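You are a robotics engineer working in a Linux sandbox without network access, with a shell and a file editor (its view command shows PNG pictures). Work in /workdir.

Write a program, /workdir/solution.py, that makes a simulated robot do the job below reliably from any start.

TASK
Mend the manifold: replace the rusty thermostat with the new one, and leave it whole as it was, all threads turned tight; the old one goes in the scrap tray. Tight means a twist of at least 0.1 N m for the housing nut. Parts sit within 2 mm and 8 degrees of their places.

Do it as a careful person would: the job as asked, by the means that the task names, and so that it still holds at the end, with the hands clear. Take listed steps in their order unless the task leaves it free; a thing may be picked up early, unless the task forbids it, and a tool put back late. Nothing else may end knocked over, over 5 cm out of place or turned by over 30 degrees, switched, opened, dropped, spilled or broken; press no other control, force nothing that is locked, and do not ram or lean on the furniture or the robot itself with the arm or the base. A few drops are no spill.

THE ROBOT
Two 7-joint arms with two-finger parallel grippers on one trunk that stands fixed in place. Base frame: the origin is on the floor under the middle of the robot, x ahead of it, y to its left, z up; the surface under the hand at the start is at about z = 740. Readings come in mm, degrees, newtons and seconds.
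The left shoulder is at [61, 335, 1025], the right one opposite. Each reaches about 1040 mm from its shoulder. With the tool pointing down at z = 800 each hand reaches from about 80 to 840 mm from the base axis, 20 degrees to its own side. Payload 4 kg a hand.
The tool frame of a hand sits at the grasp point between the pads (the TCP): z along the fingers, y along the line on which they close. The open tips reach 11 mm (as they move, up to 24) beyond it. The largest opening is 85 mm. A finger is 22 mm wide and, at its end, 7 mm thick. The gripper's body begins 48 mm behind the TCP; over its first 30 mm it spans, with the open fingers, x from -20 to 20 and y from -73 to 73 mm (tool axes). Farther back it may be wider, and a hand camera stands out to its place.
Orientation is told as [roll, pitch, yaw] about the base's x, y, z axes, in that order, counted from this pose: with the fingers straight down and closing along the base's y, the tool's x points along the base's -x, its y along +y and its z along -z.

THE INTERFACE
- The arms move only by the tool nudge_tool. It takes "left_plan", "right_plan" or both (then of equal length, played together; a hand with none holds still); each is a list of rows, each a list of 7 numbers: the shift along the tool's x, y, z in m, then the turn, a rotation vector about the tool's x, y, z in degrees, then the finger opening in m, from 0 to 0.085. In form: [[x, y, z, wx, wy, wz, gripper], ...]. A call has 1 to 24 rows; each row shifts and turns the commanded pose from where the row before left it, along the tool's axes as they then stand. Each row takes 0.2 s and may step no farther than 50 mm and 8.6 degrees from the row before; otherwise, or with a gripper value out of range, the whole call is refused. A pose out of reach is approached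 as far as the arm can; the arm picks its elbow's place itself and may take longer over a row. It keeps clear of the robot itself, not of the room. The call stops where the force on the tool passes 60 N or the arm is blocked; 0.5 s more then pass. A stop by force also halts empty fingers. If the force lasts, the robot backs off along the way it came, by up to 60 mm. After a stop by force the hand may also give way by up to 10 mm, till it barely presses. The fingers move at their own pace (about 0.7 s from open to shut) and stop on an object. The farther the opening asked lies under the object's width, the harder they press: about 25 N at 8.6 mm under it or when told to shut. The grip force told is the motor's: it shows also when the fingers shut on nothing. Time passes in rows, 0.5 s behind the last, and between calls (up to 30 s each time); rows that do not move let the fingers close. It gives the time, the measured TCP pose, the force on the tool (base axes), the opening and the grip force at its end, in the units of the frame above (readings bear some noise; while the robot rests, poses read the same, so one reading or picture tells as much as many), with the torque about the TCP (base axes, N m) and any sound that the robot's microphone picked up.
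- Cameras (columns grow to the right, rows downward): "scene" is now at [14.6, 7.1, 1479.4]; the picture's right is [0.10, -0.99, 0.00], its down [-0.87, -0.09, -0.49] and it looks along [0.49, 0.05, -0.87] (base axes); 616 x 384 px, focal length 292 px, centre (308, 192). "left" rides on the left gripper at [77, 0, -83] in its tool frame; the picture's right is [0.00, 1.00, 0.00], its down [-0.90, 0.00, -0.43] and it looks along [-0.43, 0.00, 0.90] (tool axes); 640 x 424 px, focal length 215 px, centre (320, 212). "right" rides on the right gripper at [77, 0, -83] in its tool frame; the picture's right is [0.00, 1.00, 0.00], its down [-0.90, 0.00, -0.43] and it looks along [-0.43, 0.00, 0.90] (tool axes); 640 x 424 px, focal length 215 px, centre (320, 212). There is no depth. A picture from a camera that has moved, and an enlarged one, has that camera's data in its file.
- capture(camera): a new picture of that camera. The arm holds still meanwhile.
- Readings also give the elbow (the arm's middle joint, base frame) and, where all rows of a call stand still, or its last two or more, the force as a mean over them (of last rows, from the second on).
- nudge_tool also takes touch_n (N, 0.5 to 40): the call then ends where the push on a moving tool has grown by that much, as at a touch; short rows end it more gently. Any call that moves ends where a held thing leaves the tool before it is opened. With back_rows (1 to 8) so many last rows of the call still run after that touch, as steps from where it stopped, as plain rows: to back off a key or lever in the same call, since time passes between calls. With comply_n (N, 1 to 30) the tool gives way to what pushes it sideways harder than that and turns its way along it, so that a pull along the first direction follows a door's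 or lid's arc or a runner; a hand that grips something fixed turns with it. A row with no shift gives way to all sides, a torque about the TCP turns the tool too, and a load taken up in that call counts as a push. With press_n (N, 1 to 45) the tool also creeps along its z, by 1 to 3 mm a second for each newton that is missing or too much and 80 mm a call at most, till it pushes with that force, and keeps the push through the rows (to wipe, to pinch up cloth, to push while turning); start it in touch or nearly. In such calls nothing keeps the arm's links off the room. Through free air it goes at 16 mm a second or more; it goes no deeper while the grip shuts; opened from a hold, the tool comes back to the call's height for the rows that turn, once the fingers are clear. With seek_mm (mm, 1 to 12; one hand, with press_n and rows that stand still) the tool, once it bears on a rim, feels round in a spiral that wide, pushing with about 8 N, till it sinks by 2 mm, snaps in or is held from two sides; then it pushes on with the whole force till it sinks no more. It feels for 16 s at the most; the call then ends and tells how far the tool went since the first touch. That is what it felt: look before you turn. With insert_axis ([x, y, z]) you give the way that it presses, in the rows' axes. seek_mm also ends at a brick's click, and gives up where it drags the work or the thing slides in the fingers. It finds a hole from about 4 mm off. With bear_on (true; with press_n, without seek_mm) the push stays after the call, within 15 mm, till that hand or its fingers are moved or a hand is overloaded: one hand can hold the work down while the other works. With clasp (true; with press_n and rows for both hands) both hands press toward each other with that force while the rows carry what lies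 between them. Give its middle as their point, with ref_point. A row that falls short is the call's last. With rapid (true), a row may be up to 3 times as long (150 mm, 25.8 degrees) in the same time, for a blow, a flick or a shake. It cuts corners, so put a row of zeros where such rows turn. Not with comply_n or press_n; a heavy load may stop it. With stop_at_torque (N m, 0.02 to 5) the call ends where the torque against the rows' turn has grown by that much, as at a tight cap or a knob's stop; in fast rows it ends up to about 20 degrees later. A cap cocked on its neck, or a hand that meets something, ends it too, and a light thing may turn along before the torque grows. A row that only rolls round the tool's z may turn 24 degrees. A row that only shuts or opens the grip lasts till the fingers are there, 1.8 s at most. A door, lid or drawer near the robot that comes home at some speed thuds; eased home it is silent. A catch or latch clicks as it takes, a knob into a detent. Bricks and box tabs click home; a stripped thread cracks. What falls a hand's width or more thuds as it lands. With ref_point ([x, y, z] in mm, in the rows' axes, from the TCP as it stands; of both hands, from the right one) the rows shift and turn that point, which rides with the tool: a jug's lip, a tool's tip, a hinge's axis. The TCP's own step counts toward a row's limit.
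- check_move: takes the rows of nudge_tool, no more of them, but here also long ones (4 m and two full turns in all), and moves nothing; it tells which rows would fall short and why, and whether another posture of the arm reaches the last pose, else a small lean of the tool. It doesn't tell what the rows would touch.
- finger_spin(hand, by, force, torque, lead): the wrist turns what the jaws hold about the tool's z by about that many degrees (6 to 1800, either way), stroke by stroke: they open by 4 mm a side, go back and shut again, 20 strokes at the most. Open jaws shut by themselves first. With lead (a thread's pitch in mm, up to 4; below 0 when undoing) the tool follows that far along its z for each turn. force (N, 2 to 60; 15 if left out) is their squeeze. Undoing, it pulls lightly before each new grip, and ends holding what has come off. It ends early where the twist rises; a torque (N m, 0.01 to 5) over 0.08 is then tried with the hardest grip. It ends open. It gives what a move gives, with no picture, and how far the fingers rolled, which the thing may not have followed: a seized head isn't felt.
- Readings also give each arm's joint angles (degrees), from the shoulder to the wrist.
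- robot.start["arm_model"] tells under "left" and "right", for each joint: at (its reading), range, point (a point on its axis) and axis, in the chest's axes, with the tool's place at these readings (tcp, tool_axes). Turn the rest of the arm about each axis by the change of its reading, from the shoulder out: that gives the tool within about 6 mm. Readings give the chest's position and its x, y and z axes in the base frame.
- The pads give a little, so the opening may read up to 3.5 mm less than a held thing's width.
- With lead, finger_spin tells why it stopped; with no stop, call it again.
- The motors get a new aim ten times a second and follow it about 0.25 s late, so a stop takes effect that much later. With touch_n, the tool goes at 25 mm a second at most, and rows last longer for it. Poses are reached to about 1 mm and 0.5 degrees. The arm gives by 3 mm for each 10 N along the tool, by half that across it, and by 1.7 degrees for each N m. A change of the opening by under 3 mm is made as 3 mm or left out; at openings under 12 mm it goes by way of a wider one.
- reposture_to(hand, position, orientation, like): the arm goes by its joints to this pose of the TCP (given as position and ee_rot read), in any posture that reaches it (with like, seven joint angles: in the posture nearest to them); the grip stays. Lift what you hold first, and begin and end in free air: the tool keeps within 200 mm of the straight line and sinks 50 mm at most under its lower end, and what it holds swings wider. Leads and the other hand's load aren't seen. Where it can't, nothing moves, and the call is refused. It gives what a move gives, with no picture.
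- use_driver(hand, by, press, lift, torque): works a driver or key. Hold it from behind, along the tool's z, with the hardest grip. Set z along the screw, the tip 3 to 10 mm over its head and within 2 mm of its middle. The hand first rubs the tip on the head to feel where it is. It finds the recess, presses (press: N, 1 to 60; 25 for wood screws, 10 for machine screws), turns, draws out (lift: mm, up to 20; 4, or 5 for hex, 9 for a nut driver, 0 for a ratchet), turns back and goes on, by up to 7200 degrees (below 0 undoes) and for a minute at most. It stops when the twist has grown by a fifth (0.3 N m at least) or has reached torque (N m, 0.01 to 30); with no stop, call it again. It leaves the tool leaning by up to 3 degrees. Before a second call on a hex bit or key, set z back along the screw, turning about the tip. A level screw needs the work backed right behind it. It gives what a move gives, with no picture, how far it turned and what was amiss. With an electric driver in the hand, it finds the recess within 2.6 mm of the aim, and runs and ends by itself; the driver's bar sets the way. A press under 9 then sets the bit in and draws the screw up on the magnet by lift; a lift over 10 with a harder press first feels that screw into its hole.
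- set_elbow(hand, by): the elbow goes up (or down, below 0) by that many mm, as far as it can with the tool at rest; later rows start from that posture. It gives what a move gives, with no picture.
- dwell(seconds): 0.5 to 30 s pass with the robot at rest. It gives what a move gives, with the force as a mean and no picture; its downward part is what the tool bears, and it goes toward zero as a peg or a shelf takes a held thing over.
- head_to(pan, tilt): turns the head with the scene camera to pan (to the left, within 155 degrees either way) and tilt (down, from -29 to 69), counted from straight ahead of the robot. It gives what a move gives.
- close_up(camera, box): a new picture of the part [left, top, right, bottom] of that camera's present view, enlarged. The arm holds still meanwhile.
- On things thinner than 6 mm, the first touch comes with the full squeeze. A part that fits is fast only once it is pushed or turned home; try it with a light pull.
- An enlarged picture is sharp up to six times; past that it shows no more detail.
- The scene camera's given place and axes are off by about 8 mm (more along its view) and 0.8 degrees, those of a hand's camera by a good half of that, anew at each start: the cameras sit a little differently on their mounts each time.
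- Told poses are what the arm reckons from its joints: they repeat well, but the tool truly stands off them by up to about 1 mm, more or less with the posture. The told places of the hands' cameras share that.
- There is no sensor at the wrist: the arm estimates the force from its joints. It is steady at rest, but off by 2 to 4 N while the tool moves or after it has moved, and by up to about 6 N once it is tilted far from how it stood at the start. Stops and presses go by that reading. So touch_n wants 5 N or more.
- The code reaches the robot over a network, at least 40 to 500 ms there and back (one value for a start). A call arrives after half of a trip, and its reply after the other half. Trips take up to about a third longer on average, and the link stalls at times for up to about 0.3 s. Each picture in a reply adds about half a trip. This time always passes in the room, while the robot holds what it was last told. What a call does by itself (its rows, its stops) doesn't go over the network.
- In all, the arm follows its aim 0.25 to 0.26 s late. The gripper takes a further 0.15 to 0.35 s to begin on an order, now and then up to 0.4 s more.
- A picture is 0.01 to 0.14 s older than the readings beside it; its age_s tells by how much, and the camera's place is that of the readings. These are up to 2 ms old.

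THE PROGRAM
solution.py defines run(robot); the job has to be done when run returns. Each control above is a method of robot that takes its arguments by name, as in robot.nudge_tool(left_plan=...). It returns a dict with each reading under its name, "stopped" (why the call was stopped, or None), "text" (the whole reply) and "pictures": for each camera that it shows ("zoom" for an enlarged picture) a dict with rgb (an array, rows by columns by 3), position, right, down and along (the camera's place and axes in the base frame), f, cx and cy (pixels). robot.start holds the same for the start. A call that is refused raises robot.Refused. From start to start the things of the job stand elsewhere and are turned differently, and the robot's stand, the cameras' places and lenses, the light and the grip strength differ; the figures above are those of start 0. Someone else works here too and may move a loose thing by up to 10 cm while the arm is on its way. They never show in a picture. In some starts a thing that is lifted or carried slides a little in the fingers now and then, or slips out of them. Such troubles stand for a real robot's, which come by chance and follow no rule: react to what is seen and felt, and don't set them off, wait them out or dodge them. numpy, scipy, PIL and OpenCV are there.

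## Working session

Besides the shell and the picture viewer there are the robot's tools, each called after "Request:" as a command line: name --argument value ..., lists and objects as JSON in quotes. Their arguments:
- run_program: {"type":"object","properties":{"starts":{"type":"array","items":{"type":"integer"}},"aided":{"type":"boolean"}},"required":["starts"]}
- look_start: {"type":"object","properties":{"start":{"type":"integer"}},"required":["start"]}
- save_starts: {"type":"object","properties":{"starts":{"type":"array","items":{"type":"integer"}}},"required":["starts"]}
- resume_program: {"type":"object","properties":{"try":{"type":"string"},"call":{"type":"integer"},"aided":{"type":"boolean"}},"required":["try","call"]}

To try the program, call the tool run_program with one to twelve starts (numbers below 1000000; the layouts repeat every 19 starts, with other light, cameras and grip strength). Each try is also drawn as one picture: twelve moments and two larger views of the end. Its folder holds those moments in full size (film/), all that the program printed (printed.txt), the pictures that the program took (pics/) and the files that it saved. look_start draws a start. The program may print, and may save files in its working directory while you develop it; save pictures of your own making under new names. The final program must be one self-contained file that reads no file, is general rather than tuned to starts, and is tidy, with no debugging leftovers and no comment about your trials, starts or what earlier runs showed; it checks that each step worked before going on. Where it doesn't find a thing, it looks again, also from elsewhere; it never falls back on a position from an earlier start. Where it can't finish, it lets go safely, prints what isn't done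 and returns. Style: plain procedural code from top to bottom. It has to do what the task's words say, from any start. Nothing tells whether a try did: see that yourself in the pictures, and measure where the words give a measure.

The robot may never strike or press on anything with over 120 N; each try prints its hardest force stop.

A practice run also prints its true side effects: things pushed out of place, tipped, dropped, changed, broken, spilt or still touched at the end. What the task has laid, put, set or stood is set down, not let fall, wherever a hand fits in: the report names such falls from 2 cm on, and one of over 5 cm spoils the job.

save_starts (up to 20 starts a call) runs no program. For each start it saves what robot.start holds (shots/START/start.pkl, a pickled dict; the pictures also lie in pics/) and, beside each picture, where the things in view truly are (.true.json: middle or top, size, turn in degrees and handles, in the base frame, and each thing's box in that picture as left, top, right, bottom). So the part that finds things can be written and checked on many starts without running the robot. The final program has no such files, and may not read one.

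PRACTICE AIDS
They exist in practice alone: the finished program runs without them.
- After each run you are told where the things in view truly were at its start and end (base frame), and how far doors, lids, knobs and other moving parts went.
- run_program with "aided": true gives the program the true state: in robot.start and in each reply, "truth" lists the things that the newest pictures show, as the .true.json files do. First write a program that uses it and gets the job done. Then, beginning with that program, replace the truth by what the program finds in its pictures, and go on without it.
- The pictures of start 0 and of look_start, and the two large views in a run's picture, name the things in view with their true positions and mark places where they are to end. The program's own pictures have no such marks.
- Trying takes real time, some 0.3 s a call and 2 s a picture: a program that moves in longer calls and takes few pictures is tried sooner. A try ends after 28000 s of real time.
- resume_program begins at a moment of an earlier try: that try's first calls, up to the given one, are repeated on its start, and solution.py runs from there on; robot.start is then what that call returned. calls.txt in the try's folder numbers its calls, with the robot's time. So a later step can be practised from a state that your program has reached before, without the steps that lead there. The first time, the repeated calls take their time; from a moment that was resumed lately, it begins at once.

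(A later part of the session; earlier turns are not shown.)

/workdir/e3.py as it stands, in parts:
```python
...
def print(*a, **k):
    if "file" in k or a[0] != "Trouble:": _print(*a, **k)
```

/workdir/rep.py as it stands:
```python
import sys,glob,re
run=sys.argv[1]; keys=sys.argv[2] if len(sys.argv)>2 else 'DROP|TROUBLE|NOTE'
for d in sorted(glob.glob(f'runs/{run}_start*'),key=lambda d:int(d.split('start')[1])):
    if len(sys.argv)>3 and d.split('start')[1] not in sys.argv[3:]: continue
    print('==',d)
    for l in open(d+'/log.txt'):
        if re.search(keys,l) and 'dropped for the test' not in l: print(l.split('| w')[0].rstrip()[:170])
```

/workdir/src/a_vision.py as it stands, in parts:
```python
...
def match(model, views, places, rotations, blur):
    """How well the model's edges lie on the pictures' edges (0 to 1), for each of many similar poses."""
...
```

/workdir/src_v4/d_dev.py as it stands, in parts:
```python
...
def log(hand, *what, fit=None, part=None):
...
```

Request:
run_program --starts '[3,38,39,40,41,42,43,44,45,46,47,48]' --aided true

```text
start 3: the program ran to its end; ended at 1215 s after 657 calls; force stops 0; side effects: none; picture: runs/029_start3/film.png
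truly, at the start (base frame, mm): water manifold middle [368.0, -96.0, 785.0], turned -92.0 degrees; thermostat middle [391.0, 247.0, 774.0], turned -122.0 degrees; thermostat housing middle [375.0, -96.0, 845.0], turned -92.0 degrees; housing nut middle [377.0, -49.0, 827.0], turned -92.0 degrees; housing nut middle [374.0, -143.0, 827.0], turned -92.0 degrees; scrap tray top [410.0, -349.0, 744.0], turned -99.0 degrees; thermostat leaflet middle [631.0, -64.0, 873.0], turned -80.0 degrees; scrap tray middle [410.0, -349.0, 754.0], turned -99.0 degrees; spare part board middle [365.0, 280.0, 760.0], turned -84.0 degrees
truly, at the end (base frame, mm): water manifold middle [368.0, -96.0, 785.0], turned -92.0 degrees; thermostat housing middle [375.0, -96.0, 845.0], turned -92.0 degrees; housing nut middle [377.0, -49.0, 827.0], turned -51.0 degrees; housing nut middle [373.0, -143.0, 827.0], turned -112.0 degrees; rusty thermostat middle [410.0, -349.0, 768.0], turned -92.0 degrees; scrap tray top [410.0, -349.0, 744.0], turned -99.0 degrees; scrap tray middle [410.0, -349.0, 754.0], turned -99.0 degrees; red plug middle [437.0, 567.0, 748.0], turned 0.0 degrees; spare part board middle [365.0, 280.0, 760.0], turned -84.0 degrees; red plug middle [507.0, 572.0, 748.0], turned 0.0 degrees; red plug middle [472.0, 602.0, 748.0], turned 0.0 degrees; red plug middle [542.0, 607.0, 748.0], turned 0.0 degrees; black plug middle [577.0, 617.0, 748.0], turned 0.0 degrees; orange t-shirt middle [388.0, -720.0, 751.0], its own corners (two of the hem, then the upper outer ends) [[546.0, -674.0, 748.0], [546.0, -766.0, 750.0], [443.0, -820.0, 750.0], [443.0, -619.0, 750.0]], the middle of its top edge [571.0, -719.0, 742.0], 29% lying open
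Done: the new thermostat is in, both nuts are tight and the rusty one is in the scrap tray.

start 38: the program ran to its end; ended at 1571 s after 722 calls; force stops 0; side effects: none; picture: runs/029_start38/film.png
truly, at the start (base frame, mm): water manifold middle [436.0, -94.0, 785.0], turned -57.0 degrees; thermostat middle [384.0, 294.0, 762.0], turned -149.0 degrees; thermostat housing middle [442.0, -90.0, 845.0], turned -57.0 degrees; housing nut middle [416.0, -51.0, 827.0], turned -57.0 degrees; housing nut middle [468.0, -129.0, 827.0], turned -57.0 degrees; scrap tray top [461.0, -308.0, 744.0], turned -92.0 degrees; spare part board middle [462.0, 241.0, 760.0], turned -56.0 degrees; thermostat leaflet middle [699.0, -4.0, 873.0], turned -80.0 degrees; scrap tray middle [461.0, -308.0, 754.0], turned -92.0 degrees
truly, at the end (base frame, mm): water manifold middle [436.0, -94.0, 785.0], turned -56.0 degrees; thermostat housing middle [442.0, -89.0, 845.0], turned -57.0 degrees; housing nut middle [416.0, -51.0, 827.0], turned 37.0 degrees; housing nut middle [468.0, -129.0, 827.0], turned 37.0 degrees; rusty thermostat middle [460.0, -309.0, 768.0], turned -57.0 degrees; scrap tray top [461.0, -308.0, 744.0], turned -92.0 degrees; scrap tray middle [461.0, -308.0, 754.0], turned -92.0 degrees; red plug middle [487.0, 567.0, 748.0], turned 0.0 degrees; spare part board middle [462.0, 241.0, 760.0], turned -56.0 degrees; red plug middle [522.0, 602.0, 748.0], turned 0.0 degrees; red plug middle [557.0, 572.0, 748.0], turned 0.0 degrees; red plug middle [592.0, 607.0, 748.0], turned 0.0 degrees; orange t-shirt middle [438.0, -720.0, 751.0], its own corners (two of the hem, then the upper outer ends) [[596.0, -674.0, 748.0], [596.0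, -766.0, 750.0], [493.0, -820.0, 750.0], [493.0, -619.0, 750.0]], the middle of its top edge [621.0, -719.0, 742.0], 29% lying open; black plug middle [627.0, 617.0, 748.0], turned 0.0 degrees
Done: the new thermostat is in, both nuts are tight and the rusty one is in the scrap tray.

start 39: the program ran to its end; ended at 1367 s after 695 calls; force stops 0; side effects: none; picture: runs/029_start39/film.png
truly, at the start (base frame, mm): water manifold middle [597.0, 12.0, 785.0], turned -82.0 degrees; thermostat middle [575.0, 295.0, 773.0], turned -162.0 degrees; thermostat housing middle [605.0, 13.0, 845.0], turned -82.0 degrees; housing nut middle [598.0, 60.0, 827.0], turned -82.0 degrees; housing nut middle [611.0, -33.0, 827.0], turned -82.0 degrees; scrap tray top [543.0, -306.0, 744.0], turned -99.0 degrees; spare part board middle [519.0, 277.0, 760.0], turned -108.0 degrees; scrap tray middle [543.0, -306.0, 754.0], turned -99.0 degrees
truly, at the end (base frame, mm): water manifold middle [597.0, 12.0, 785.0], turned -82.0 degrees; thermostat housing middle [604.0, 13.0, 845.0], turned -81.0 degrees; housing nut middle [597.0, 59.0, 827.0], turned -45.0 degrees; housing nut middle [611.0, -34.0, 827.0], turned 73.0 degrees; rusty thermostat middle [543.0, -307.0, 768.0], turned -82.0 degrees; scrap tray top [543.0, -306.0, 744.0], turned -99.0 degrees; scrap tray middle [543.0, -306.0, 754.0], turned -99.0 degrees; spare part board middle [519.0, 277.0, 760.0], turned -108.0 degrees; red plug middle [587.0, 567.0, 748.0], turned 0.0 degrees; red plug middle [622.0, 602.0, 748.0], turned 0.0 degrees; red plug middle [657.0, 572.0, 748.0], turned 0.0 degrees
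Trouble: the first nut is no longer where it was
Done: the new thermostat is in, both nuts are tight and the rusty one is in the scrap tray.

start 40: the program ran to its end; ended at 1273 s after 653 calls; force stops 0; side effects: none; picture: runs/029_start40/film.png
truly, at the start (base frame, mm): water manifold middle [368.0, -120.0, 785.0], turned -121.0 degrees; thermostat middle [425.0, 252.0, 773.0], turned 95.0 degrees; thermostat housing middle [374.0, -124.0, 845.0], turned -121.0 degrees; housing nut middle [398.0, -83.0, 827.0], turned -121.0 degrees; housing nut middle [350.0, -164.0, 827.0], turned -121.0 degrees; rusty thermostat middle [374.0, -124.0, 805.0], turned -121.0 degrees; scrap tray top [435.0, -359.0, 744.0], turned -125.0 degrees; scrap tray middle [435.0, -359.0, 754.0], turned -125.0 degrees; thermostat leaflet middle [659.0, -81.0, 873.0], turned -86.0 degrees; spare part board middle [393.0, 213.0, 760.0], turned -71.0 degrees
truly, at the end (base frame, mm): water manifold middle [368.0, -120.0, 785.0], turned -121.0 degrees; thermostat housing middle [374.0, -123.0, 845.0], turned -121.0 degrees; housing nut middle [398.0, -83.0, 827.0], turned -138.0 degrees; housing nut middle [351.0, -164.0, 827.0], turned -79.0 degrees; rusty thermostat middle [435.0, -360.0, 768.0], turned -120.0 degrees; scrap tray top [435.0, -359.0, 744.0], turned -125.0 degrees; red plug middle [437.0, 517.0, 748.0], turned 0.0 degrees; scrap tray middle [435.0, -359.0, 754.0], turned -125.0 degrees; red plug middle [472.0, 552.0, 748.0], turned 0.0 degrees; red plug middle [507.0, 522.0, 748.0], turned 0.0 degrees; red plug middle [542.0, 557.0, 748.0], turned 0.0 degrees; spare part board middle [393.0, 213.0, 760.0], turned -71.0 degrees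; black plug middle [577.0, 567.0, 748.0], turned 0.0 degrees
Done: the new thermostat is in, both nuts are tight and the rusty one is in the scrap tray.

start 41: the program ran to its end; ended at 1395 s after 658 calls; force stops 0; side effects: none; picture: runs/029_start41/film.png
truly, at the start (base frame, mm): water manifold middle [368.0, -96.0, 785.0], turned -92.0 degrees; thermostat middle [391.0, 247.0, 774.0], turned -122.0 degrees; thermostat housing middle [375.0, -96.0, 845.0], turned -92.0 degrees; housing nut middle [377.0, -49.0, 827.0], turned -92.0 degrees; housing nut middle [374.0, -143.0, 827.0], turned -92.0 degrees; scrap tray top [410.0, -349.0, 744.0], turned -99.0 degrees; scrap tray middle [410.0, -349.0, 754.0], turned -99.0 degrees; thermostat leaflet middle [631.0, -64.0, 873.0], turned -80.0 degrees
truly, at the end (base frame, mm): water manifold middle [368.0, -95.0, 785.0], turned -92.0 degrees; thermostat housing middle [376.0, -96.0, 845.0], turned -92.0 degrees; housing nut middle [377.0, -49.0, 827.0], turned -45.0 degrees; housing nut middle [373.0, -143.0, 827.0], turned -46.0 degrees; rusty thermostat middle [410.0, -349.0, 768.0], turned -92.0 degrees; scrap tray top [410.0, -349.0, 744.0], turned -99.0 degrees; scrap tray middle [410.0, -349.0, 754.0], turned -99.0 degrees; red plug middle [437.0, 567.0, 748.0], turned 0.0 degrees; spare part board middle [365.0, 280.0, 760.0], turned -84.0 degrees; red plug middle [507.0, 572.0, 748.0], turned 0.0 degrees; red plug middle [472.0, 602.0, 748.0], turned 0.0 degrees; red plug middle [542.0, 607.0, 748.0], turned 0.0 degrees; black plug middle [577.0, 617.0, 748.0], turned 0.0 degrees; orange t-shirt middle [388.0, -720.0, 751.0], its own corners (two of the hem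, then the upper outer ends) [[546.0, -674.0, 748.0], [546.0, -766.0, 750.0], [443.0, -820.0, 750.0], [443.0, -619.0, 750.0]], the middle of its top edge [571.0, -719.0, 742.0], 29% lying open
Done: the new thermostat is in, both nuts are tight and the rusty one is in the scrap tray.

start 42: the program ran to its end; ended at 1407 s after 653 calls; force stops 0; side effects: none; picture: runs/029_start42/film.png
truly, at the start (base frame, mm): water manifold middle [456.0, 61.0, 785.0], turned -51.0 degrees; thermostat middle [503.0, 351.0, 773.0], turned -14.0 degrees; thermostat housing middle [462.0, 66.0, 845.0], turned -51.0 degrees; housing nut middle [433.0, 102.0, 827.0], turned -51.0 degrees; housing nut middle [492.0, 29.0, 827.0], turned -51.0 degrees; scrap tray top [436.0, -299.0, 744.0], turned -82.0 degrees; spare part board middle [480.0, 286.0, 760.0], turned -65.0 degrees; scrap tray middle [436.0, -299.0, 754.0], turned -82.0 degrees; thermostat leaflet middle [705.0, 1.0, 873.0], turned -97.0 degrees; red plug middle [487.0, 567.0, 748.0], turned 0.0 degrees; red plug middle [557.0, 572.0, 748.0], turned 0.0 degrees; red plug middle [522.0, 602.0, 748.0], turned 0.0 degrees
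truly, at the end (base frame, mm): water manifold middle [457.0, 61.0, 785.0], turned -51.0 degrees; thermostat housing middle [462.0, 66.0, 845.0], turned -51.0 degrees; housing nut middle [433.0, 102.0, 827.0], turned -10.0 degrees; housing nut middle [492.0, 29.0, 827.0], turned -12.0 degrees; rusty thermostat middle [436.0, -301.0, 768.0], turned -81.0 degrees; scrap tray top [436.0, -299.0, 744.0], turned -82.0 degrees; scrap tray middle [436.0, -299.0, 754.0], turned -82.0 degrees; red plug middle [487.0, 567.0, 748.0], turned 0.0 degrees; spare part board middle [480.0, 286.0, 760.0], turned -65.0 degrees; red plug middle [522.0, 602.0, 748.0], turned 0.0 degrees; red plug middle [557.0, 572.0, 748.0], turned 0.0 degrees; red plug middle [592.0, 607.0, 748.0], turned 0.0 degrees; orange t-shirt middle [438.0, -720.0, 751.0], its own corners (two of the hem, then the upper outer ends) [[595.0, -674.0, 748.0], [595.0, -766.0, 750.0], [493.0, -820.0, 750.0], [493.0, -619.0, 750.0]], the middle of its top edge [621.0, -720.0, 742.0], 29% lying open; black plug middle [627.0, 617.0, 748.0], turned 0.0 degrees
Done: the new thermostat is in, both nuts are tight and the rusty one is in the scrap tray.

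start 43: the program ran to its end; ended at 1257 s after 652 calls; force stops 0; side effects: none; picture: runs/029_start43/film.png
truly, at the start (base frame, mm): water manifold middle [383.0, -84.0, 785.0], turned -159.0 degrees; thermostat middle [415.0, 217.0, 773.0], turned 112.0 degrees; thermostat housing middle [385.0, -91.0, 845.0], turned -159.0 degrees; housing nut middle [429.0, -74.0, 827.0], turned -159.0 degrees; housing nut middle [341.0, -108.0, 827.0], turned -159.0 degrees; scrap tray top [366.0, -399.0, 744.0], turned -110.0 degrees; scrap tray middle [366.0, -399.0, 754.0], turned -110.0 degrees; thermostat leaflet middle [643.0, -44.0, 873.0], turned -85.0 degrees; spare part board middle [447.0, 179.0, 760.0], turned -79.0 degrees
truly, at the end (base frame, mm): water manifold middle [383.0, -84.0, 785.0], turned -159.0 degrees; thermostat housing middle [386.0, -91.0, 845.0], turned -159.0 degrees; housing nut middle [429.0, -75.0, 827.0], turned 93.0 degrees; housing nut middle [341.0, -108.0, 827.0], turned 180.0 degrees; rusty thermostat middle [368.0, -399.0, 768.0], turned -159.0 degrees; scrap tray top [366.0, -399.0, 744.0], turned -110.0 degrees; scrap tray middle [366.0, -399.0, 754.0], turned -110.0 degrees; red plug middle [437.0, 517.0, 748.0], turned 0.0 degrees; red plug middle [472.0, 552.0, 748.0], turned 0.0 degrees; red plug middle [507.0, 522.0, 748.0], turned 0.0 degrees; red plug middle [542.0, 557.0, 748.0], turned 0.0 degrees; black plug middle [577.0, 567.0, 748.0], turned 0.0 degrees; spare part board middle [447.0, 179.0, 760.0], turned -79.0 degrees
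Done: the new thermostat is in, both nuts are tight and the rusty one is in the scrap tray.

start 44: the program ran to its end; ended at 1239 s after 657 calls; force stops 0; side effects: none; picture: runs/029_start44/film.png
truly, at the start (base frame, mm): water manifold middle [374.0, -18.0, 785.0], turned -72.0 degrees; thermostat middle [353.0, 287.0, 774.0], turned 134.0 degrees; thermostat housing middle [381.0, -16.0, 845.0], turned -72.0 degrees; housing nut middle [367.0, 29.0, 827.0], turned -72.0 degrees; housing nut middle [396.0, -60.0, 827.0], turned -72.0 degrees; rusty thermostat middle [381.0, -16.0, 805.0], turned -72.0 degrees; scrap tray top [420.0, -290.0, 744.0], turned -101.0 degrees; scrap tray middle [420.0, -290.0, 754.0], turned -101.0 degrees; thermostat leaflet middle [640.0, 56.0, 873.0], turned -109.0 degrees; spare part board middle [393.0, 268.0, 760.0], turned -112.0 degrees
truly, at the end (base frame, mm): water manifold middle [374.0, -18.0, 785.0], turned -72.0 degrees; thermostat middle [382.0, -16.0, 805.0], turned 109.0 degrees; thermostat housing middle [381.0, -15.0, 845.0], turned -72.0 degrees; housing nut middle [367.0, 29.0, 827.0], turned -90.0 degrees; housing nut middle [396.0, -60.0, 827.0], turned -38.0 degrees; rusty thermostat middle [420.0, -290.0, 768.0], turned -71.0 degrees; scrap tray top [420.0, -290.0, 744.0], turned -101.0 degrees; scrap tray middle [420.0, -290.0, 754.0], turned -101.0 degrees; spare part board middle [393.0, 268.0, 760.0], turned -112.0 degrees; red plug middle [437.0, 617.0, 748.0], turned 0.0 degrees; red plug middle [507.0, 622.0, 748.0], turned 0.0 degrees; orange t-shirt middle [388.0, -670.0, 751.0], its own corners (two of the hem, then the upper outer ends) [[545.0, -624.0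, 748.0], [545.0, -716.0, 750.0], [443.0, -770.0, 750.0], [443.0, -569.0, 750.0]], the middle of its top edge [571.0, -670.0, 742.0], 29% lying open; red plug middle [472.0, 652.0, 748.0], turned 0.0 degrees; red plug middle [542.0, 657.0, 748.0], turned 0.0 degrees; black plug middle [577.0, 667.0, 748.0], turned 0.0 degrees
Done: the new thermostat is in, both nuts are tight and the rusty one is in the scrap tray.

start 45: the program ran to its end; ended at 1446 s after 788 calls; force stops 0; side effects: none; picture: runs/029_start45/film.png
truly, at the start (base frame, mm): water manifold middle [491.0, 45.0, 785.0], turned -67.0 degrees; thermostat middle [513.0, 459.0, 777.0], turned -63.0 degrees; thermostat housing middle [498.0, 48.0, 845.0], turned -67.0 degrees; housing nut middle [480.0, 91.0, 827.0], turned -67.0 degrees; housing nut middle [516.0, 4.0, 827.0], turned -67.0 degrees; scrap tray top [469.0, -210.0, 744.0], turned -70.0 degrees; scrap tray middle [469.0, -210.0, 754.0], turned -70.0 degrees
truly, at the end (base frame, mm): water manifold middle [491.0, 45.0, 785.0], turned -67.0 degrees; thermostat housing middle [498.0, 47.0, 845.0], turned -68.0 degrees; housing nut middle [480.0, 91.0, 827.0], turned -148.0 degrees; housing nut middle [516.0, 4.0, 827.0], turned -30.0 degrees; rusty thermostat middle [470.0, -210.0, 768.0], turned -67.0 degrees; scrap tray top [469.0, -210.0, 744.0], turned -70.0 degrees; spare part board middle [513.0, 459.0, 760.0], turned -63.0 degrees; orange t-shirt middle [488.0, -570.0, 751.0], its own corners (two of the hem, then the upper outer ends) [[645.0, -524.0, 748.0], [645.0, -616.0, 750.0], [543.0, -670.0, 750.0], [543.0, -469.0, 750.0]], the middle of its top edge [671.0, -570.0, 742.0],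 29% lying open; scrap tray middle [469.0, -210.0, 754.0], turned -70.0 degrees
Trouble: the second nut is out of the right hand's reach
Done: the new thermostat is in, both nuts are tight and the rusty one is in the scrap tray.

start 46: the program ran to its end; ended at 1455 s after 766 calls; force stops 0; side effects: none; picture: runs/029_start46/film.png
truly, at the start (base frame, mm): water manifold middle [311.0, 106.0, 785.0], turned -83.0 degrees; thermostat middle [480.0, 344.0, 763.0], turned -164.0 degrees; thermostat housing middle [318.0, 107.0, 845.0], turned -83.0 degrees; housing nut middle [312.0, 153.0, 827.0], turned -83.0 degrees; housing nut middle [324.0, 60.0, 827.0], turned -83.0 degrees; rusty thermostat middle [318.0, 107.0, 805.0], turned -83.0 degrees; scrap tray top [382.0, -242.0, 744.0], turned -86.0 degrees; spare part board middle [393.0, 358.0, 760.0], turned -92.0 degrees; scrap tray middle [382.0, -242.0, 754.0], turned -86.0 degrees; thermostat leaflet middle [623.0, 85.0, 873.0], turned -81.0 degrees
truly, at the end (base frame, mm): water manifold middle [310.0, 106.0, 785.0], turned -83.0 degrees; thermostat middle [318.0, 107.0, 805.0], turned -82.0 degrees; thermostat housing middle [318.0, 107.0, 845.0], turned -83.0 degrees; housing nut middle [312.0, 153.0, 827.0], turned -43.0 degrees; housing nut middle [324.0, 60.0, 827.0], turned -47.0 degrees; rusty thermostat middle [381.0, -244.0, 768.0], turned -72.0 degrees; scrap tray top [382.0, -242.0, 744.0], turned -86.0 degrees; spare part board middle [393.0, 358.0, 760.0], turned -92.0 degrees; orange t-shirt middle [388.0, -620.0, 751.0], its own corners (two of the hem, then the upper outer ends) [[546.0, -574.0, 748.0], [546.0, -666.0, 750.0], [443.0, -720.0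, 750.0], [443.0, -519.0, 750.0]], the middle of its top edge [571.0, -619.0, 742.0], 29% lying open; scrap tray middle [382.0, -242.0, 754.0], turned -86.0 degrees; red plug middle [437.0, 667.0, 748.0], turned 0.0 degrees; red plug middle [507.0, 672.0, 748.0], turned 0.0 degrees; red plug middle [472.0, 702.0, 748.0], turned 0.0 degrees
Trouble: the rusty thermostat slipped out of the fingers
Trouble: the new thermostat slipped out of the fingers
Done: the new thermostat is in, both nuts are tight and the rusty one is in the scrap tray.

start 47: the program ran to its end; ended at 1443 s after 764 calls; force stops 0; side effects: none; picture: runs/029_start47/film.png
truly, at the start (base frame, mm): water manifold middle [474.0, 12.0, 785.0], turned -86.0 degrees; thermostat middle [491.0, 391.0, 765.0], turned -28.0 degrees; thermostat housing middle [482.0, 12.0, 845.0], turned -86.0 degrees; housing nut middle [479.0, 59.0, 827.0], turned -86.0 degrees; housing nut middle [484.0, -35.0, 827.0], turned -86.0 degrees; scrap tray top [487.0, -195.0, 744.0], turned -76.0 degrees; spare part board middle [468.0, 330.0, 760.0], turned -125.0 degrees; thermostat leaflet middle [727.0, 57.0, 873.0], turned -100.0 degrees; scrap tray middle [487.0, -195.0, 754.0], turned -76.0 degrees
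truly, at the end (base frame, mm): water manifold middle [474.0, 12.0, 785.0], turned -86.0 degrees; thermostat housing middle [482.0, 13.0, 845.0], turned -87.0 degrees; housing nut middle [479.0, 59.0, 827.0], turned -170.0 degrees; housing nut middle [484.0, -35.0, 827.0], turned -111.0 degrees; rusty thermostat middle [487.0, -195.0, 768.0], turned -87.0 degrees; scrap tray top [487.0, -195.0, 744.0], turned -76.0 degrees; spare part board middle [468.0, 330.0, 760.0], turned -125.0 degrees; orange t-shirt middle [438.0, -620.0, 751.0], its own corners (two of the hem, then the upper outer ends) [[595.0, -574.0, 748.0], [595.0, -666.0, 750.0], [493.0, -720.0, 750.0], [493.0, -519.0, 750.0]], the middle of its top edge [621.0, -620.0, 742.0], 29% lying open; red plug middle [487.0, 667.0, 748.0], turned 0.0 degrees; scrap tray middle [487.0, -195.0, 754.0], turned -76.0 degrees; red plug middle [557.0, 672.0, 748.0], turned 0.0 degrees; red plug middle [522.0, 702.0, 748.0], turned 0.0 degrees
Trouble: the jaws lost the nut's flats
Trouble: the housing is no longer where it was
Done: the new thermostat is in, both nuts are tight and the rusty one is in the scrap tray.

start 48: the program ran to its end; ended at 1405 s after 671 calls; force stops 0; side effects: none; picture: runs/029_start48/film.png
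truly, at the start (base frame, mm): water manifold middle [443.0, -26.0, 785.0], turned -27.0 degrees; thermostat middle [408.0, 225.0, 773.0], turned 36.0 degrees; thermostat housing middle [447.0, -19.0, 845.0], turned -27.0 degrees; housing nut middle [405.0, 2.0, 827.0], turned -27.0 degrees; housing nut middle [489.0, -40.0, 827.0], turned -27.0 degrees; scrap tray top [423.0, -366.0, 744.0], turned -75.0 degrees; thermostat leaflet middle [708.0, -118.0, 873.0], turned -80.0 degrees; scrap tray middle [423.0, -366.0, 754.0], turned -75.0 degrees; spare part board middle [457.0, 239.0, 760.0], turned -110.0 degrees
truly, at the end (base frame, mm): water manifold middle [443.0, -26.0, 785.0], turned -27.0 degrees; thermostat middle [446.0, -20.0, 805.0], turned -27.0 degrees; thermostat housing middle [446.0, -20.0, 845.0], turned -27.0 degrees; housing nut middle [405.0, 2.0, 827.0], turned 16.0 degrees; housing nut middle [489.0, -41.0, 827.0], turned 13.0 degrees; rusty thermostat middle [423.0, -367.0, 768.0], turned -67.0 degrees; scrap tray top [423.0, -366.0, 744.0], turned -75.0 degrees; scrap tray middle [423.0, -366.0, 754.0], turned -75.0 degrees; red plug middle [487.0, 517.0, 748.0], turned 0.0 degrees; red plug middle [522.0, 552.0, 748.0], turned 0.0 degrees; red plug middle [557.0, 522.0, 748.0], turned 0.0 degrees; spare part board middle [457.0, 239.0, 760.0], turned -110.0 degrees; red plug middle [592.0, 557.0, 748.0], turned 0.0 degrees; black plug middle [627.0, 567.0, 748.0], turned 0.0 degrees
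Trouble: the rusty thermostat slipped out of the fingers
Done: the new thermostat is in, both nuts are tight and the rusty one is in the scrap tray.
```

```bash
cd /workdir && python3 rep.py 029 'TROUBLE|NOTE|changes'
```

```text
== runs/029_start3
== runs/029_start38
== runs/029_start39
 752.0 r TROUBLE the first nut is no longer where it was
 784.8 r changes [array([ 533.74, -182.49,  748.  ]), array([ 598.03, -136.18,  748.  ])]
== runs/029_start40
== runs/029_start41
== runs/029_start42
== runs/029_start43
== runs/029_start44
== runs/029_start45
1010.5 r changes [array([379.  , 154.83, 748.  ]), array([484.2 , 235.88, 748.  ]), array([ 169.25, -535.75,  748.  ]), array([ 165.3, -555.9,  748. ])]
1026.8 r TROUBLE the second nut is out of the right hand's reach
== runs/029_start46
 543.8 r NOTE None stopped in row 4 (right hand): the held thing left the tool; the commanded pose is now the measured one []
 543.8 r TROUBLE the rusty thermostat slipped out of the fingers
 572.8 r changes [array([340.94, 140.58, 762.  ])]
 664.9 l NOTE thud stopped in row 6 (left hand): the held thing left the tool; the commanded pose is now the measured one []
 664.9 l TROUBLE the new thermostat slipped out of the fingers
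 681.7 l changes [array([470.8, 375.9, 762. ]), array([154.33, 604.03, 762.  ])]
== runs/029_start47
 430.8 r TROUBLE the jaws lost the nut's flats
 787.4 r TROUBLE the housing is no longer where it was
 812.5 r changes [array([282.16, 131.43, 775.  ]), array([303.58,  86.98, 775.  ])]
== runs/029_start48
 590.9 r NOTE None stopped in row 6 (right hand): the held thing left the tool; the commanded pose is now the measured one []
 590.9 r TROUBLE the rusty thermostat slipped out of the fingers
```

```bash
cd /workdir && awk '$1>385 && $1<500' runs/029_start47/log.txt | grep -v drift | cut -c1-200; echo; awk '$1>525 && $1<640' runs/029_start46/log.txt | grep -v drift | cut -c1-200; echo; awk '$1>570 && $1<640' runs/029_start48/log.txt | grep -v drift | cut -c1-200
```

```text
 390.3 r pull 0.4  | w 12.7 g 36.3 J [28, 49, -29, 74, 24, 64, 64]
 394.2 r regrip -1.55  | w 12.7 g 36.7 J [50, 45, 14, 75, -12, 60, 30]
 396.4 r pull 0.3  | w 12.7 g 37.0 J [42, 45, -2, 75, 2, 60, 80]
 399.9 r regrip 0.44  | w 12.7 g 36.5 J [64, 50, 42, 76, -34, 67, 45]
 402.0 r pull 0.3  | w 12.7 g 36.7 J [57, 47, 27, 75, -22, 63, 96]
 405.6 r regrip 0.43  | w 12.7 g 36.8 J [74, 60, 69, 76, -55, 79, 57]
 407.8 r pull 0.2  | w 12.7 g 36.9 J [71, 55, 58, 76, -47, 73, 112]
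 411.7 r regrip -0.38  | w 12.7 g 37.0 J [75, 64, 76, 76, -61, 83, 60]
 414.1 r pull 0.2  | w 12.7 g 36.6 J [73, 59, 66, 76, -54, 78, 116]
 418.2 r regrip -0.48  | w 12.7 g 36.5 J [76, 64, 77, 76, -62, 85, 60]
 420.4 r pull 0.3  | w 12.7 g 37.6 J [74, 60, 68, 76, -55, 79, 117]
 424.6 r regrip -1.49  | w 12.7 g 36.7 J [76, 66, 79, 76, -64, 86, 61]
 426.8 r pull 0.2  | w 12.7 g 37.5 J [74, 61, 70, 76, -56, 80, 118]
 430.8 r regrip 5.8  | w 0.0 g 27.2 J [76, 66, 81, 76, -65, 87, 62]
 430.8 r TROUBLE the jaws lost the nut's flats  | w 0.0 g 27.2 J [76, 66, 81, 76, -65, 87, 62]
 437.7 r seat score 0.68 at [481.98  12.4  812.  ] tilt 0.0 yaw 93.9 | w 8.0 g 0.1 J [84, 63, 96, 89, -63, 96, 8]
 443.7 r nut on stud score 0.40 at [478.52  61.1  830.11] tilt 0.0 yaw 34.2 | off [ 1.52 -0.9   3.61] tilt 36 dyaw -20 | w 8.0 g 0.1 J [75, 63, 86, 71, -63, 95, 45]
 447.3 r recognise 1 second nut 0.33 score 0.64 at [479.01  59.26 828.25] tilt 35.8 yaw 118.1 | off [0.46 0.08 0.71] tilt 36 dyaw 4 | w 8.0 g 0.0 J [76, 66, 91, 71, -67, 99, 2]
 451.3 r recognise 1 second nut 0.43 score 0.88 at [479.    59.41 828.25] tilt 36.0 yaw 4.8 | off [0.39 0.22 0.69] tilt 36 dyaw 11 | w 8.0 g 0.1 J [63, 45, 41, 70, -29, 75, 51]
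 451.3 r recognise 2 second nut 0.31 score 0.75 at [478.92  59.28 827.93] tilt 35.7 yaw 119.8 | off [0.33 0.06 0.4 ] tilt 36 dyaw 6 | w 8.0 g 0.1 J [63, 45, 41, 70, -29, 75, 51]
 451.3 r spot [ 636. -345.] 67.13 55 119.0  | w 8.0 g 0.1 J [63, 45, 41, 70, -29, 75, 51]
 451.3 r grip 1 room 1.0 cost None slant 0.0 (11.5, 18) open 26  | w 8.0 g 0.1 J [63, 45, 41, 70, -29, 75, 51]
 457.6 r last look score 0.81 at [478.98  59.41 828.58] tilt 36.2 yaw 54.7 | off [0.36 0.23 1.02] tilt 36 dyaw 1 | w 26.0 g 0.3 J [58, 44, 28, 72, -21, 69, 91]
 461.8 r grasp False [-1.04  0.79  0.97]  | w 16.0 g 37.0 J [58, 48, 28, 75, -23, 63, 92]
 469.0 r load [ 0.92  0.35 -1.39] 0.73 [ 4.14 -0.22 -5.37] score 0.70 at [ 636.24 -344.44  763.66] tilt 0.0 yaw 35.7 | off [ 0.24 -0.44  1.16] tilt 3 dyaw 1 | w 15.6 g 37.0 J [-12, 61, 17, 70, -51, 76
 473.6 r lowered [-0.66 -0.98  2.96]  | w 15.6 g 36.1 J [-12, 60, 17, 75, -55, 70, 136]
 481.9 r recognise 1 second nut 0.85 score 0.83 at [ 634.68 -344.18  741.15] tilt 0.0 yaw 90.2 | off [ 0.68 -0.18  1.65] tilt 0 dyaw 1 | w 30.4 g 0.1 J [26, 52, 61, 69, -43, 82, -19]
 485.4 r recognise 1 second nut 0.84 score 0.84 at [ 634.26 -343.95  740.92] tilt 0.0 yaw 149.7 | off [0.26 0.05 1.42] tilt 0 dyaw 1 | w 30.4 g 0.0 J [1, 41, 6, 69, -4, 70, 25]
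 485.4 r recognise 2 second nut 0.76 score 0.74 at [ 634.44 -343.99  740.62] tilt 0.0 yaw 90.1 | off [0.44 0.01 1.12] tilt 0 dyaw 1 | w 30.4 g 0.0 J [1, 41, 6, 69, -4, 70, 25]
 485.4 r grip 6 room 1.0 cost None slant 0.0 (11.5, 15.3) open 24  | w 30.4 g 0.0 J [1, 41, 6, 69, -4, 70, 25]
 490.2 r last look score 0.95 at [ 634.44 -343.99  740.67] tilt 0.0 yaw 89.3 | off [0.44 0.01 1.17] tilt 0 dyaw 0 | w 23.6 g 0.2 J [0, 49, 3, 76, -3, 56, 34]
 495.4 r grasp False [-0.04  1.49 -2.27]  | w 12.7 g 36.7 J [0, 53, 3, 78, -3, 50, 33]
 497.2 r spot [390. 156.] 59.96 35.0 152.0  | w 12.7 g 36.7 J [0, 50, 3, 76, -3, 54, 33]

 527.9 r recognise 1 rusty thermostat 0.71 score 0.71 at [317.77 106.99 808.84] tilt 0.0 yaw 97.2 | off [-0.23 -0.01 -0.16] tilt 0 dyaw 0 | w 48.3 g 0.0 J [41, 37, -32, 84, 20, 65, -17]
 531.4 r recognise 1 rusty thermostat 0.75 score 0.74 at [317.95 107.07 808.85] tilt 0.0 yaw 97.3 | off [-0.05  0.07 -0.15] tilt 0 dyaw 0 | w 48.3 g 0.1 J [23, 60, -84, 83, 60, 88, 24]
 531.4 r recognise 2 rusty thermostat 0.72 score 0.71 at [317.83 107.11 809.07] tilt 0.0 yaw 97.3 | off [-0.17  0.11  0.07] tilt 0 dyaw 0 | w 48.3 g 0.1 J [23, 60, -84, 83, 60, 88, 24]
 531.4 r grip 2 room 1.0 cost None slant 0.0 (9, 14) open 28  | w 48.3 g 0.1 J [23, 60, -84, 83, 60, 88, 24]
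 536.3 r last look score 0.77 at [317.66 107.04 809.05] tilt 0.0 yaw 97.2 | off [-0.34  0.04  0.05] tilt 0 dyaw 0 | w 28.3 g 0.1 J [27, 51, -62, 86, 47, 71, 2]
 540.7 r grasp False [ 0.24 -0.24 -0.15]  | w 11.9 g 33.7 J [28, 54, -59, 89, 50, 65, 0]
 543.8 r NOTE None stopped in row 4 (right hand): the held thing left the tool; the commanded pose is now the measured one []  | w 0.0 g 24.9 J [16, 45, -67, 93, 43, 72, 6]
 543.8 r TROUBLE the rusty thermostat slipped out of the fingers  | w 0.0 g 24.9 J [16, 45, -67, 93, 43, 72, 6]
 548.5 r tray [ 382.18 -242.14] [116.62 146.39] 93.37 [([382.0, -242.0, 754.0], -86.0)]  | w 8.0 g 0.0 J [-65, 24, -95, 113, 25, 71, 14]
 552.5 r recognise 1 rusty thermostat 0.21 score 0.42 at [327.43  51.68 845.72] tilt 66.5 yaw 94.6 | off [ 14.97 -55.68  37.13] tilt 7 dyaw -13 | w 8.0 g 0.0 J [18, 43, -63, 92, 40, 70, -4]
 558.4 r recognise 1 rusty thermostat 0.25 score 0.32 at [339.33  61.59 775.03] tilt 152.8 yaw 162.5 | off [ 25.52 -49.7  -28.42] tilt 7 dyaw 54 | w 8.0 g 0.1 J [13, 63, -93, 92, 63, 91, 48]
 558.4 r sunk 20.53  | w 8.0 g 0.1 J [13, 63, -93, 92, 63, 91, 48]
 562.0 l resync [-0.6 -0.7  1.3] [ 0.29 -0.21  1.1 ]  | w 85.0 g 0.0 J [1, 4, 21, 98, -1, 78, 0]
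 571.7 r repostured [ 379.6 -440.  1069.5] None  | w 8.0 g 0.1 J [-22, 4, -3, 98, 0, 78, 0]
 572.8 r changes [array([340.94, 140.58, 762.  ])]  | w 8.0 g 0.1 J [-22, 4, -3, 98, 0, 78, 0]
 578.0 r recognise 1 rusty thermostat 0.6 score 0.65 at [312.6  111.03 811.3 ] tilt 6.8 yaw 107.3 | off [0.26 0.36 0.32] tilt 7 dyaw -1 | w 8.0 g 0.0 J [43, 40, -31, 70, 20, 75, -14]
 590.8 r recognise 1 rusty thermostat 0.71 score 0.71 at [312.53 110.51 809.74] tilt 5.5 yaw 107.9 | off [ 0.2  -0.3  -1.24] tilt 7 dyaw -0 | w 8.0 g 0.0 J [40, 38, -34, 83, 22, 66, -4]
 594.3 r recognise 1 rusty thermostat 0.64 score 0.64 at [312.86 110.86 811.32] tilt 4.7 yaw 107.0 | off [ 0.56 -0.01  0.33] tilt 7 dyaw -1 | w 8.0 g 0.0 J [27, 49, -64, 83, 44, 76, 50]
 594.3 r recognise 2 rusty thermostat 0.69 score 0.69 at [312.7  111.03 811.18] tilt 6.5 yaw 107.5 | off [0.33 0.3  0.21] tilt 7 dyaw -0 | w 8.0 g 0.0 J [27, 49, -64, 83, 44, 76, 50]
 594.3 r grip 2 room 1.0 cost None slant 6.49 (9, 14) open 28  | w 8.0 g 0.0 J [27, 49, -64, 83, 44, 76, 50]
 599.5 r last look score 0.77 at [312.59 110.79 811.08] tilt 6.7 yaw 108.0 | off [0.22 0.07 0.11] tilt 7 dyaw 0 | w 28.0 g 0.1 J [24, 48, -57, 87, 37, 65, 21]
 603.9 r grasp False [-0.04  0.1   0.42]  | w 11.9 g 33.8 J [26, 52, -54, 90, 40, 59, 20]
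 610.3 r load [0.23 0.11 0.21] -0.76 [-0.08 -0.16  0.15] score 0.56 at [ 381.7  -241.64  794.28] tilt 0.0 yaw 108.2 | off [-0.3   0.36 -0.72] tilt 1 dyaw 0 | w 11.9 g 33.3 J [-25, 39, -59, 124, 49, 46
 615.1 r lowered [-0.38 -0.6  -0.62]  | w 11.9 g 34.0 J [-23, 41, -54, 125, 53, 42, 40]
 619.7 r tray [ 382.09 -242.05] [116.45 146.57] 93.37 [([382.0, -242.0, 754.0], -86.0)]  | w 27.3 g 0.1 J [-62, 11, -78, 112, 12, 66, 43]
 622.9 r recognise 1 rusty thermostat 0.73 score 0.72 at [ 381.14 -243.06  771.98] tilt 0.0 yaw 108.3 | off [ 0.14  0.94 -0.02] tilt 0 dyaw 0 | w 27.3 g 0.1 J [-28, 21, -54, 116, 21, 53, -9]
 626.6 r recognise 1 rusty thermostat 0.73 score 0.73 at [ 381.32 -243.3   772.32] tilt 0.0 yaw 108.7 | off [0.32 0.7  0.32] tilt 0 dyaw 1 | w 27.3 g 0.1 J [-38, 33, -76, 116, 37, 61, 44]
 626.6 r recognise 2 rusty thermostat 0.7 score 0.70 at [ 381.25 -243.08  772.45] tilt 0.0 yaw 108.4 | off [0.25 0.92 0.45] tilt 0 dyaw 0 | w 27.3 g 0.1 J [-38, 33, -76, 116, 37, 61, 44]
 626.6 l STEP fit the new thermostat  | w 85.0 g 0.1 J [1, 4, 21, 98, -1, 78, 0]
 636.0 r repostured [ 379.7 -440.1 1069.8] None  | w 27.3 g 0.0 J [-21, 4, -2, 98, 0, 78, 1]

 571.0 r resync [1.68 0.46 1.2 ] [-0.03 -0.28 -0.21]  | w 47.6 g 0.1 J [25, 33, -22, 86, 14, 63, -12]
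 572.4 r recognise 1 rusty thermostat 0.7 score 0.69 at [446.29 -21.12 809.37] tilt 0.0 yaw 153.5 | off [-0.71 -2.12  0.37] tilt 0 dyaw 0 | w 47.6 g 0.1 J [25, 33, -22, 86, 14, 63, -12]
 577.3 r recognise 1 rusty thermostat 0.67 score 0.66 at [446.28 -21.04 809.37] tilt 0.0 yaw 153.2 | off [-0.72 -2.04  0.37] tilt 0 dyaw 0 | w 47.6 g 0.1 J [6, 45, -60, 86, 39, 72, 38]
 577.3 r recognise 2 rusty thermostat 0.68 score 0.67 at [446.3  -21.05 809.41] tilt 0.0 yaw 153.4 | off [-0.7  -2.05  0.41] tilt 0 dyaw 0 | w 47.6 g 0.1 J [6, 45, -60, 86, 39, 72, 38]
 577.3 r grip 2 room 1.0 cost None slant 0.0 (9, 14) open 28  | w 47.6 g 0.1 J [6, 45, -60, 86, 39, 72, 38]
 583.7 r last look score 0.79 at [446.37 -20.64 809.22] tilt 0.0 yaw 153.2 | off [-0.63 -1.64  0.22] tilt 0 dyaw 0 | w 28.4 g 0.0 J [3, 53, -68, 89, 50, 73, 75]
 588.9 r grasp False [-0.17 -0.16 -0.12]  | w 12.0 g 25.4 J [5, 56, -64, 92, 53, 67, 72]
 590.9 r NOTE None stopped in row 6 (right hand): the held thing left the tool; the commanded pose is now the measured one []  | w 0.0 g 20.6 J [4, 53, -67, 90, 51, 72, 74]
 590.9 r TROUBLE the rusty thermostat slipped out of the fingers  | w 0.0 g 20.6 J [4, 53, -67, 90, 51, 72, 74]
 598.1 r tray [ 422.25 -367.7 ] [118.65 147.83] 104.93 [([423.0, -366.0, 754.0], -75.0)]  | w 8.0 g 0.1 J [-66, 11, -61, 108, 10, 66, 33]
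 603.0 r recognise 1 rusty thermostat 0.73 score 0.72 at [445.78 -20.86 809.3 ] tilt 0.0 yaw 142.4 | off [-0.22 -1.86  0.3 ] tilt 0 dyaw 0 | w 8.0 g 0.1 J [10, 41, -50, 86, 33, 68, -16]
 607.4 r recognise 1 rusty thermostat 0.73 score 0.72 at [445.97 -20.61 808.85] tilt 0.0 yaw 142.6 | off [-0.03 -1.61 -0.15] tilt 0 dyaw 1 | w 8.0 g 0.0 J [1, 58, -82, 86, 57, 85, 36]
 607.4 r recognise 2 rusty thermostat 0.68 score 0.67 at [445.9  -20.67 809.45] tilt 0.0 yaw 142.0 | off [-0.1  -1.67  0.45] tilt 0 dyaw -0 | w 8.0 g 0.0 J [1, 58, -82, 86, 57, 85, 36]
 607.4 r grip 2 room 1.0 cost None slant 0.0 (9, 14) open 28  | w 8.0 g 0.0 J [1, 58, -82, 86, 57, 85, 36]
 613.0 r last look score 0.80 at [446.04 -20.34 808.84] tilt 0.0 yaw 142.4 | off [ 0.04 -1.34 -0.16] tilt 0 dyaw 0 | w 28.0 g 0.0 J [1, 63, -84, 89, 63, 85, 55]
 618.3 r grasp False [ 0.26 -0.06 -0.04]  | w 12.0 g 26.2 J [1, 67, -81, 92, 67, 81, 53]
 625.4 r load [-0.15 -0.13 -1.35] 0.52 [-0.3   0.1   0.17] score 0.60 at [ 422.31 -367.22  794.89] tilt 0.0 yaw 112.5 | off [-0.69 -1.22  0.89] tilt 0 dyaw -1 | w 12.0 g 25.7 J [-52, 66, -88, 118, 70,
 631.4 r lowered [ 0.16 -0.52 -0.01]  | w 12.0 g 25.9 J [-52, 68, -85, 119, 73, 76, 49]
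 636.6 r tray [ 422.05 -368.03] [118.14 148.14] 105.26 [([423.0, -366.0, 754.0], -75.0)]  | w 27.2 g 0.1 J [-71, 43, -98, 104, 42, 85, 27]
```

```bash
cd /workdir && grep -h twist runs/029_*/log.txt | cut -c1-200 | awk '{print $1,$3,$4}' | tr '\n' ';'; echo; grep -H "head" runs/029_*/log.txt | cut -c1-80 | head -30; python3 - <<'EOF'
import glob,re
for d in sorted(glob.glob('runs/029_start*')):
    cur=[];out=[]
    for l in open(d+'/log.txt'):
        m=re.match(r'\s*([\d.]+) r (pull|regrip) (\S+).*J \[(.*)\]',l)
        if m: cur.append((float(m[1]),m[2],float(m[3]),[int(x) for x in m[4].split(',')]))
        elif cur and ('STEP' in l or 'spot' in l or 'TROUBLE' in l):
            rg=[c for c in cur if c[1]=='regrip']
            out.append("n%d pulls %s rg %s"%(len(rg),[round(c[2],1) for c in cur if c[1]=='pull'][-3:],[round(c[2],1) for c in rg]))
            cur=[]
    print(d[5:]); [print('    ',o) for o in out]
EOF
```

```text
1157.8 twist 0.21;1189.5 twist 0.21;1499.0 twist 0.31;1536.7 twist 0.31;1304.0 twist 0.3;1336.6 twist 0.3;1208.3 twist 0.21;1240.8 twist 0.21;1328.1 twist 0.17;1364.2 twist 0.16;1333.1 twist 0.22;1370.7 twist 0.23;1202.7 twist 0.28;1234.7 twist 0.27;1173.9 twist 0.26;1208.7 twist 0.26;1378.2 twist 0.27;1413.8 twist 0.28;1391.8 twist 0.26;1427.0 twist 0.25;1382.4 twist 0.28;1414.6 twist 0.28;1334.3 twist 0.2;1369.6 twist 0.2;
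runs/029_start3/log.txt:  33.6 l head [1.   3.22 0.  ]  | w 85.3 g 0.0 J [56, 36
runs/029_start3/log.txt:  58.2 l head [-1.82 -0.23  0.  ]  | w 85.3 g 0.0 J [7, 
runs/029_start38/log.txt:  40.8 l head [-9.45  5.57  0.  ]  | w 85.3 g 0.1 J [47
runs/029_start38/log.txt:  72.3 l head [-0.48 -1.14  0.  ]  | w 85.3 g 0.1 J [-3
runs/029_start39/log.txt:  33.6 l head [7.44 4.27 0.  ]  | w 85.2 g 0.0 J [33, 5
runs/029_start39/log.txt:  60.6 l head [-2.08 -0.38  0.  ]  | w 85.2 g 0.1 J [-6
runs/029_start40/log.txt:  38.4 l head [ -1.22 -15.04   0.  ]  | w 85.1 g 0.0 J 
runs/029_start40/log.txt:  64.6 l head [0.64 0.35 0.  ]  | w 85.1 g 0.0 J [13, 4
runs/029_start41/log.txt:  41.4 l head [-9.62  2.43  0.  ]  | w 85.3 g 0.1 J [58
runs/029_start41/log.txt:  71.0 l head [-0.84  0.23  0.  ]  | w 85.3 g 0.1 J [9,
runs/029_start42/log.txt:  40.4 l head [-21.83   9.82   0.  ]  | w 85.1 g 0.1 J 
runs/029_start42/log.txt:  72.4 l head [0.65 0.78 0.  ]  | w 85.1 g 0.1 J [-7, 4
runs/029_start43/log.txt:  37.6 l head [0.96 5.55 0.  ]  | w 85.2 g 0.1 J [57, 3
runs/029_start43/log.txt:  63.8 l head [2.94 0.99 0.  ]  | w 85.2 g 0.1 J [8, 4,
runs/029_start44/log.txt:  31.8 l head [-14.05  12.05   0.  ]  | w 85.1 g 0.0 J 
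runs/029_start44/log.txt:  57.0 l head [-0.09  1.75  0.  ]  | w 85.1 g 0.0 J [-1
runs/029_start45/log.txt:  33.0 l head [-18.    0.7   0. ]  | w 85.1 g 0.1 J [35
runs/029_start45/log.txt:  59.4 l head [-0.56 -1.38  0.  ]  | w 85.1 g 0.1 J [-5
runs/029_start46/log.txt:  36.0 l head [-11.3   19.28   0.  ]  | w 85.0 g 0.0 J 
runs/029_start46/log.txt:  60.8 l head [-1.37  4.68  0.  ]  | w 85.0 g 0.0 J [1,
runs/029_start47/log.txt:  32.3 l head [-27.15   8.78   0.  ]  | w 85.1 g 0.0 J 
runs/029_start47/log.txt:  57.8 l head [1.48 0.6  0.  ]  | w 85.1 g 0.1 J [-4, 4
runs/029_start48/log.txt:  37.7 l head [-24.22   1.88   0.  ]  | w 85.2 g 0.2 J 
runs/029_start48/log.txt:  68.7 l head [-1.01 -2.08  0.  ]  | w 85.2 g 0.0 J [-3
029_start3
     n8 pulls [0.2, 0.2, 3.9] rg [-1.6, -1.9, -2.3, -2.5, -0.8, -2.4, -0.9, -2.4]
     n11 pulls [0.5, 0.2, 3.9] rg [-2.7, -2.6, -2.2, -0.6, -0.9, -0.5, -0.6, -2.6, -2.8, -1.4, -0.5]
029_start38
     n7 pulls [0.3, 0.2, 3.9] rg [-1.9, -1.5, -1.0, -1.9, -1.2, -1.1, -2.7]
     n11 pulls [0.3, 0.4, 3.5] rg [-0.5, -0.3, -0.7, -0.2, -2.1, -1.9, -2.6, -0.7, -1.2, -0.8, -0.5]
029_start39
     n7 pulls [0.3, 0.2, 3.6] rg [-2.0, -2.0, -1.9, -1.9, -1.9, -1.9, -0.9]
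     n12 pulls [0.2, 0.3, 3.6] rg [-1.0, -2.9, -0.6, -0.3, -2.1, -0.2, -0.0, -1.6, -0.4, -1.6, -0.7, -0.2]
029_start40
     n7 pulls [0.3, 1.7, 3.9] rg [-2.0, 0.0, -1.2, -2.1, -2.1, -0.6, -1.1]
     n7 pulls [0.2, 1.5, 2.1] rg [-2.1, -1.8, -2.0, -2.0, -2.1, -1.7, -1.7]
029_start41
     n9 pulls [0.8, 0.7, 4.2] rg [-0.1, -2.2, -0.4, -2.1, -2.1, -0.2, -0.6, -1.1, -2.3]
     n10 pulls [0.3, 0.2, 3.6] rg [-2.3, -1.8, -0.3, -0.6, -2.4, -2.5, -1.9, -2.5, -0.7, -1.0]
029_start42
     n6 pulls [0.3, 0.4, 3.8] rg [-2.6, -0.5, -2.8, -2.3, -2.4, -2.9]
     n8 pulls [0.2, 0.2, 4.5] rg [-1.6, 0.2, 0.1, 0.1, -1.8, -1.8, -1.6, 0.2]
029_start43
     n7 pulls [0.3, 0.1, 4.9] rg [-0.1, -0.3, -0.8, -0.9, -0.1, -1.0, -1.6]
     n8 pulls [0.3, 0.1, 1.8] rg [-1.5, -1.4, -1.0, -2.0, -2.2, -1.9, -1.5, -2.1]
029_start44
     n8 pulls [0.2, 0.2, 5.1] rg [-2.2, -0.8, -1.4, -2.1, -1.9, -2.2, -0.1, -0.3]
     n6 pulls [0.2, 0.4, 2.5] rg [-1.6, -0.4, -1.7, -1.7, -0.6, -0.7]
029_start45
     n6 pulls [0.3, 0.3, 6.7] rg [-1.4, -1.3, -1.6, -0.4, -1.9, -1.9]
     n6 pulls [0.5, 0.3, 5.0] rg [-1.9, -1.8, -0.6, -0.3, 0.0, 0.1]
029_start46
     n7 pulls [0.3, 0.4, 4.1] rg [-0.8, -0.2, -1.0, -0.9, -1.9, -2.0, -1.7]
     n8 pulls [0.5, 0.2, 3.9] rg [-0.3, -2.0, -0.1, -0.4, -2.2, -2.2, -2.0, -0.6]
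029_start47
     n6 pulls [0.2, 0.4, 3.3] rg [-1.1, -0.1, -0.7, -1.6, -0.6, -0.5]
     n7 pulls [0.2, 0.3, 0.2] rg [-1.6, 0.4, 0.4, -0.4, -0.5, -1.5, 5.8]
029_start48
     n6 pulls [0.2, 0.5, 2.8] rg [-1.0, -0.2, -0.7, -0.2, -1.5, -0.3]
     n11 pulls [0.1, 0.1, 3.0] rg [-3.1, -1.4, -2.7, -0.6, -0.9, -2.8, -2.0, -2.7, -2.7, -0.7, -2.7]
```

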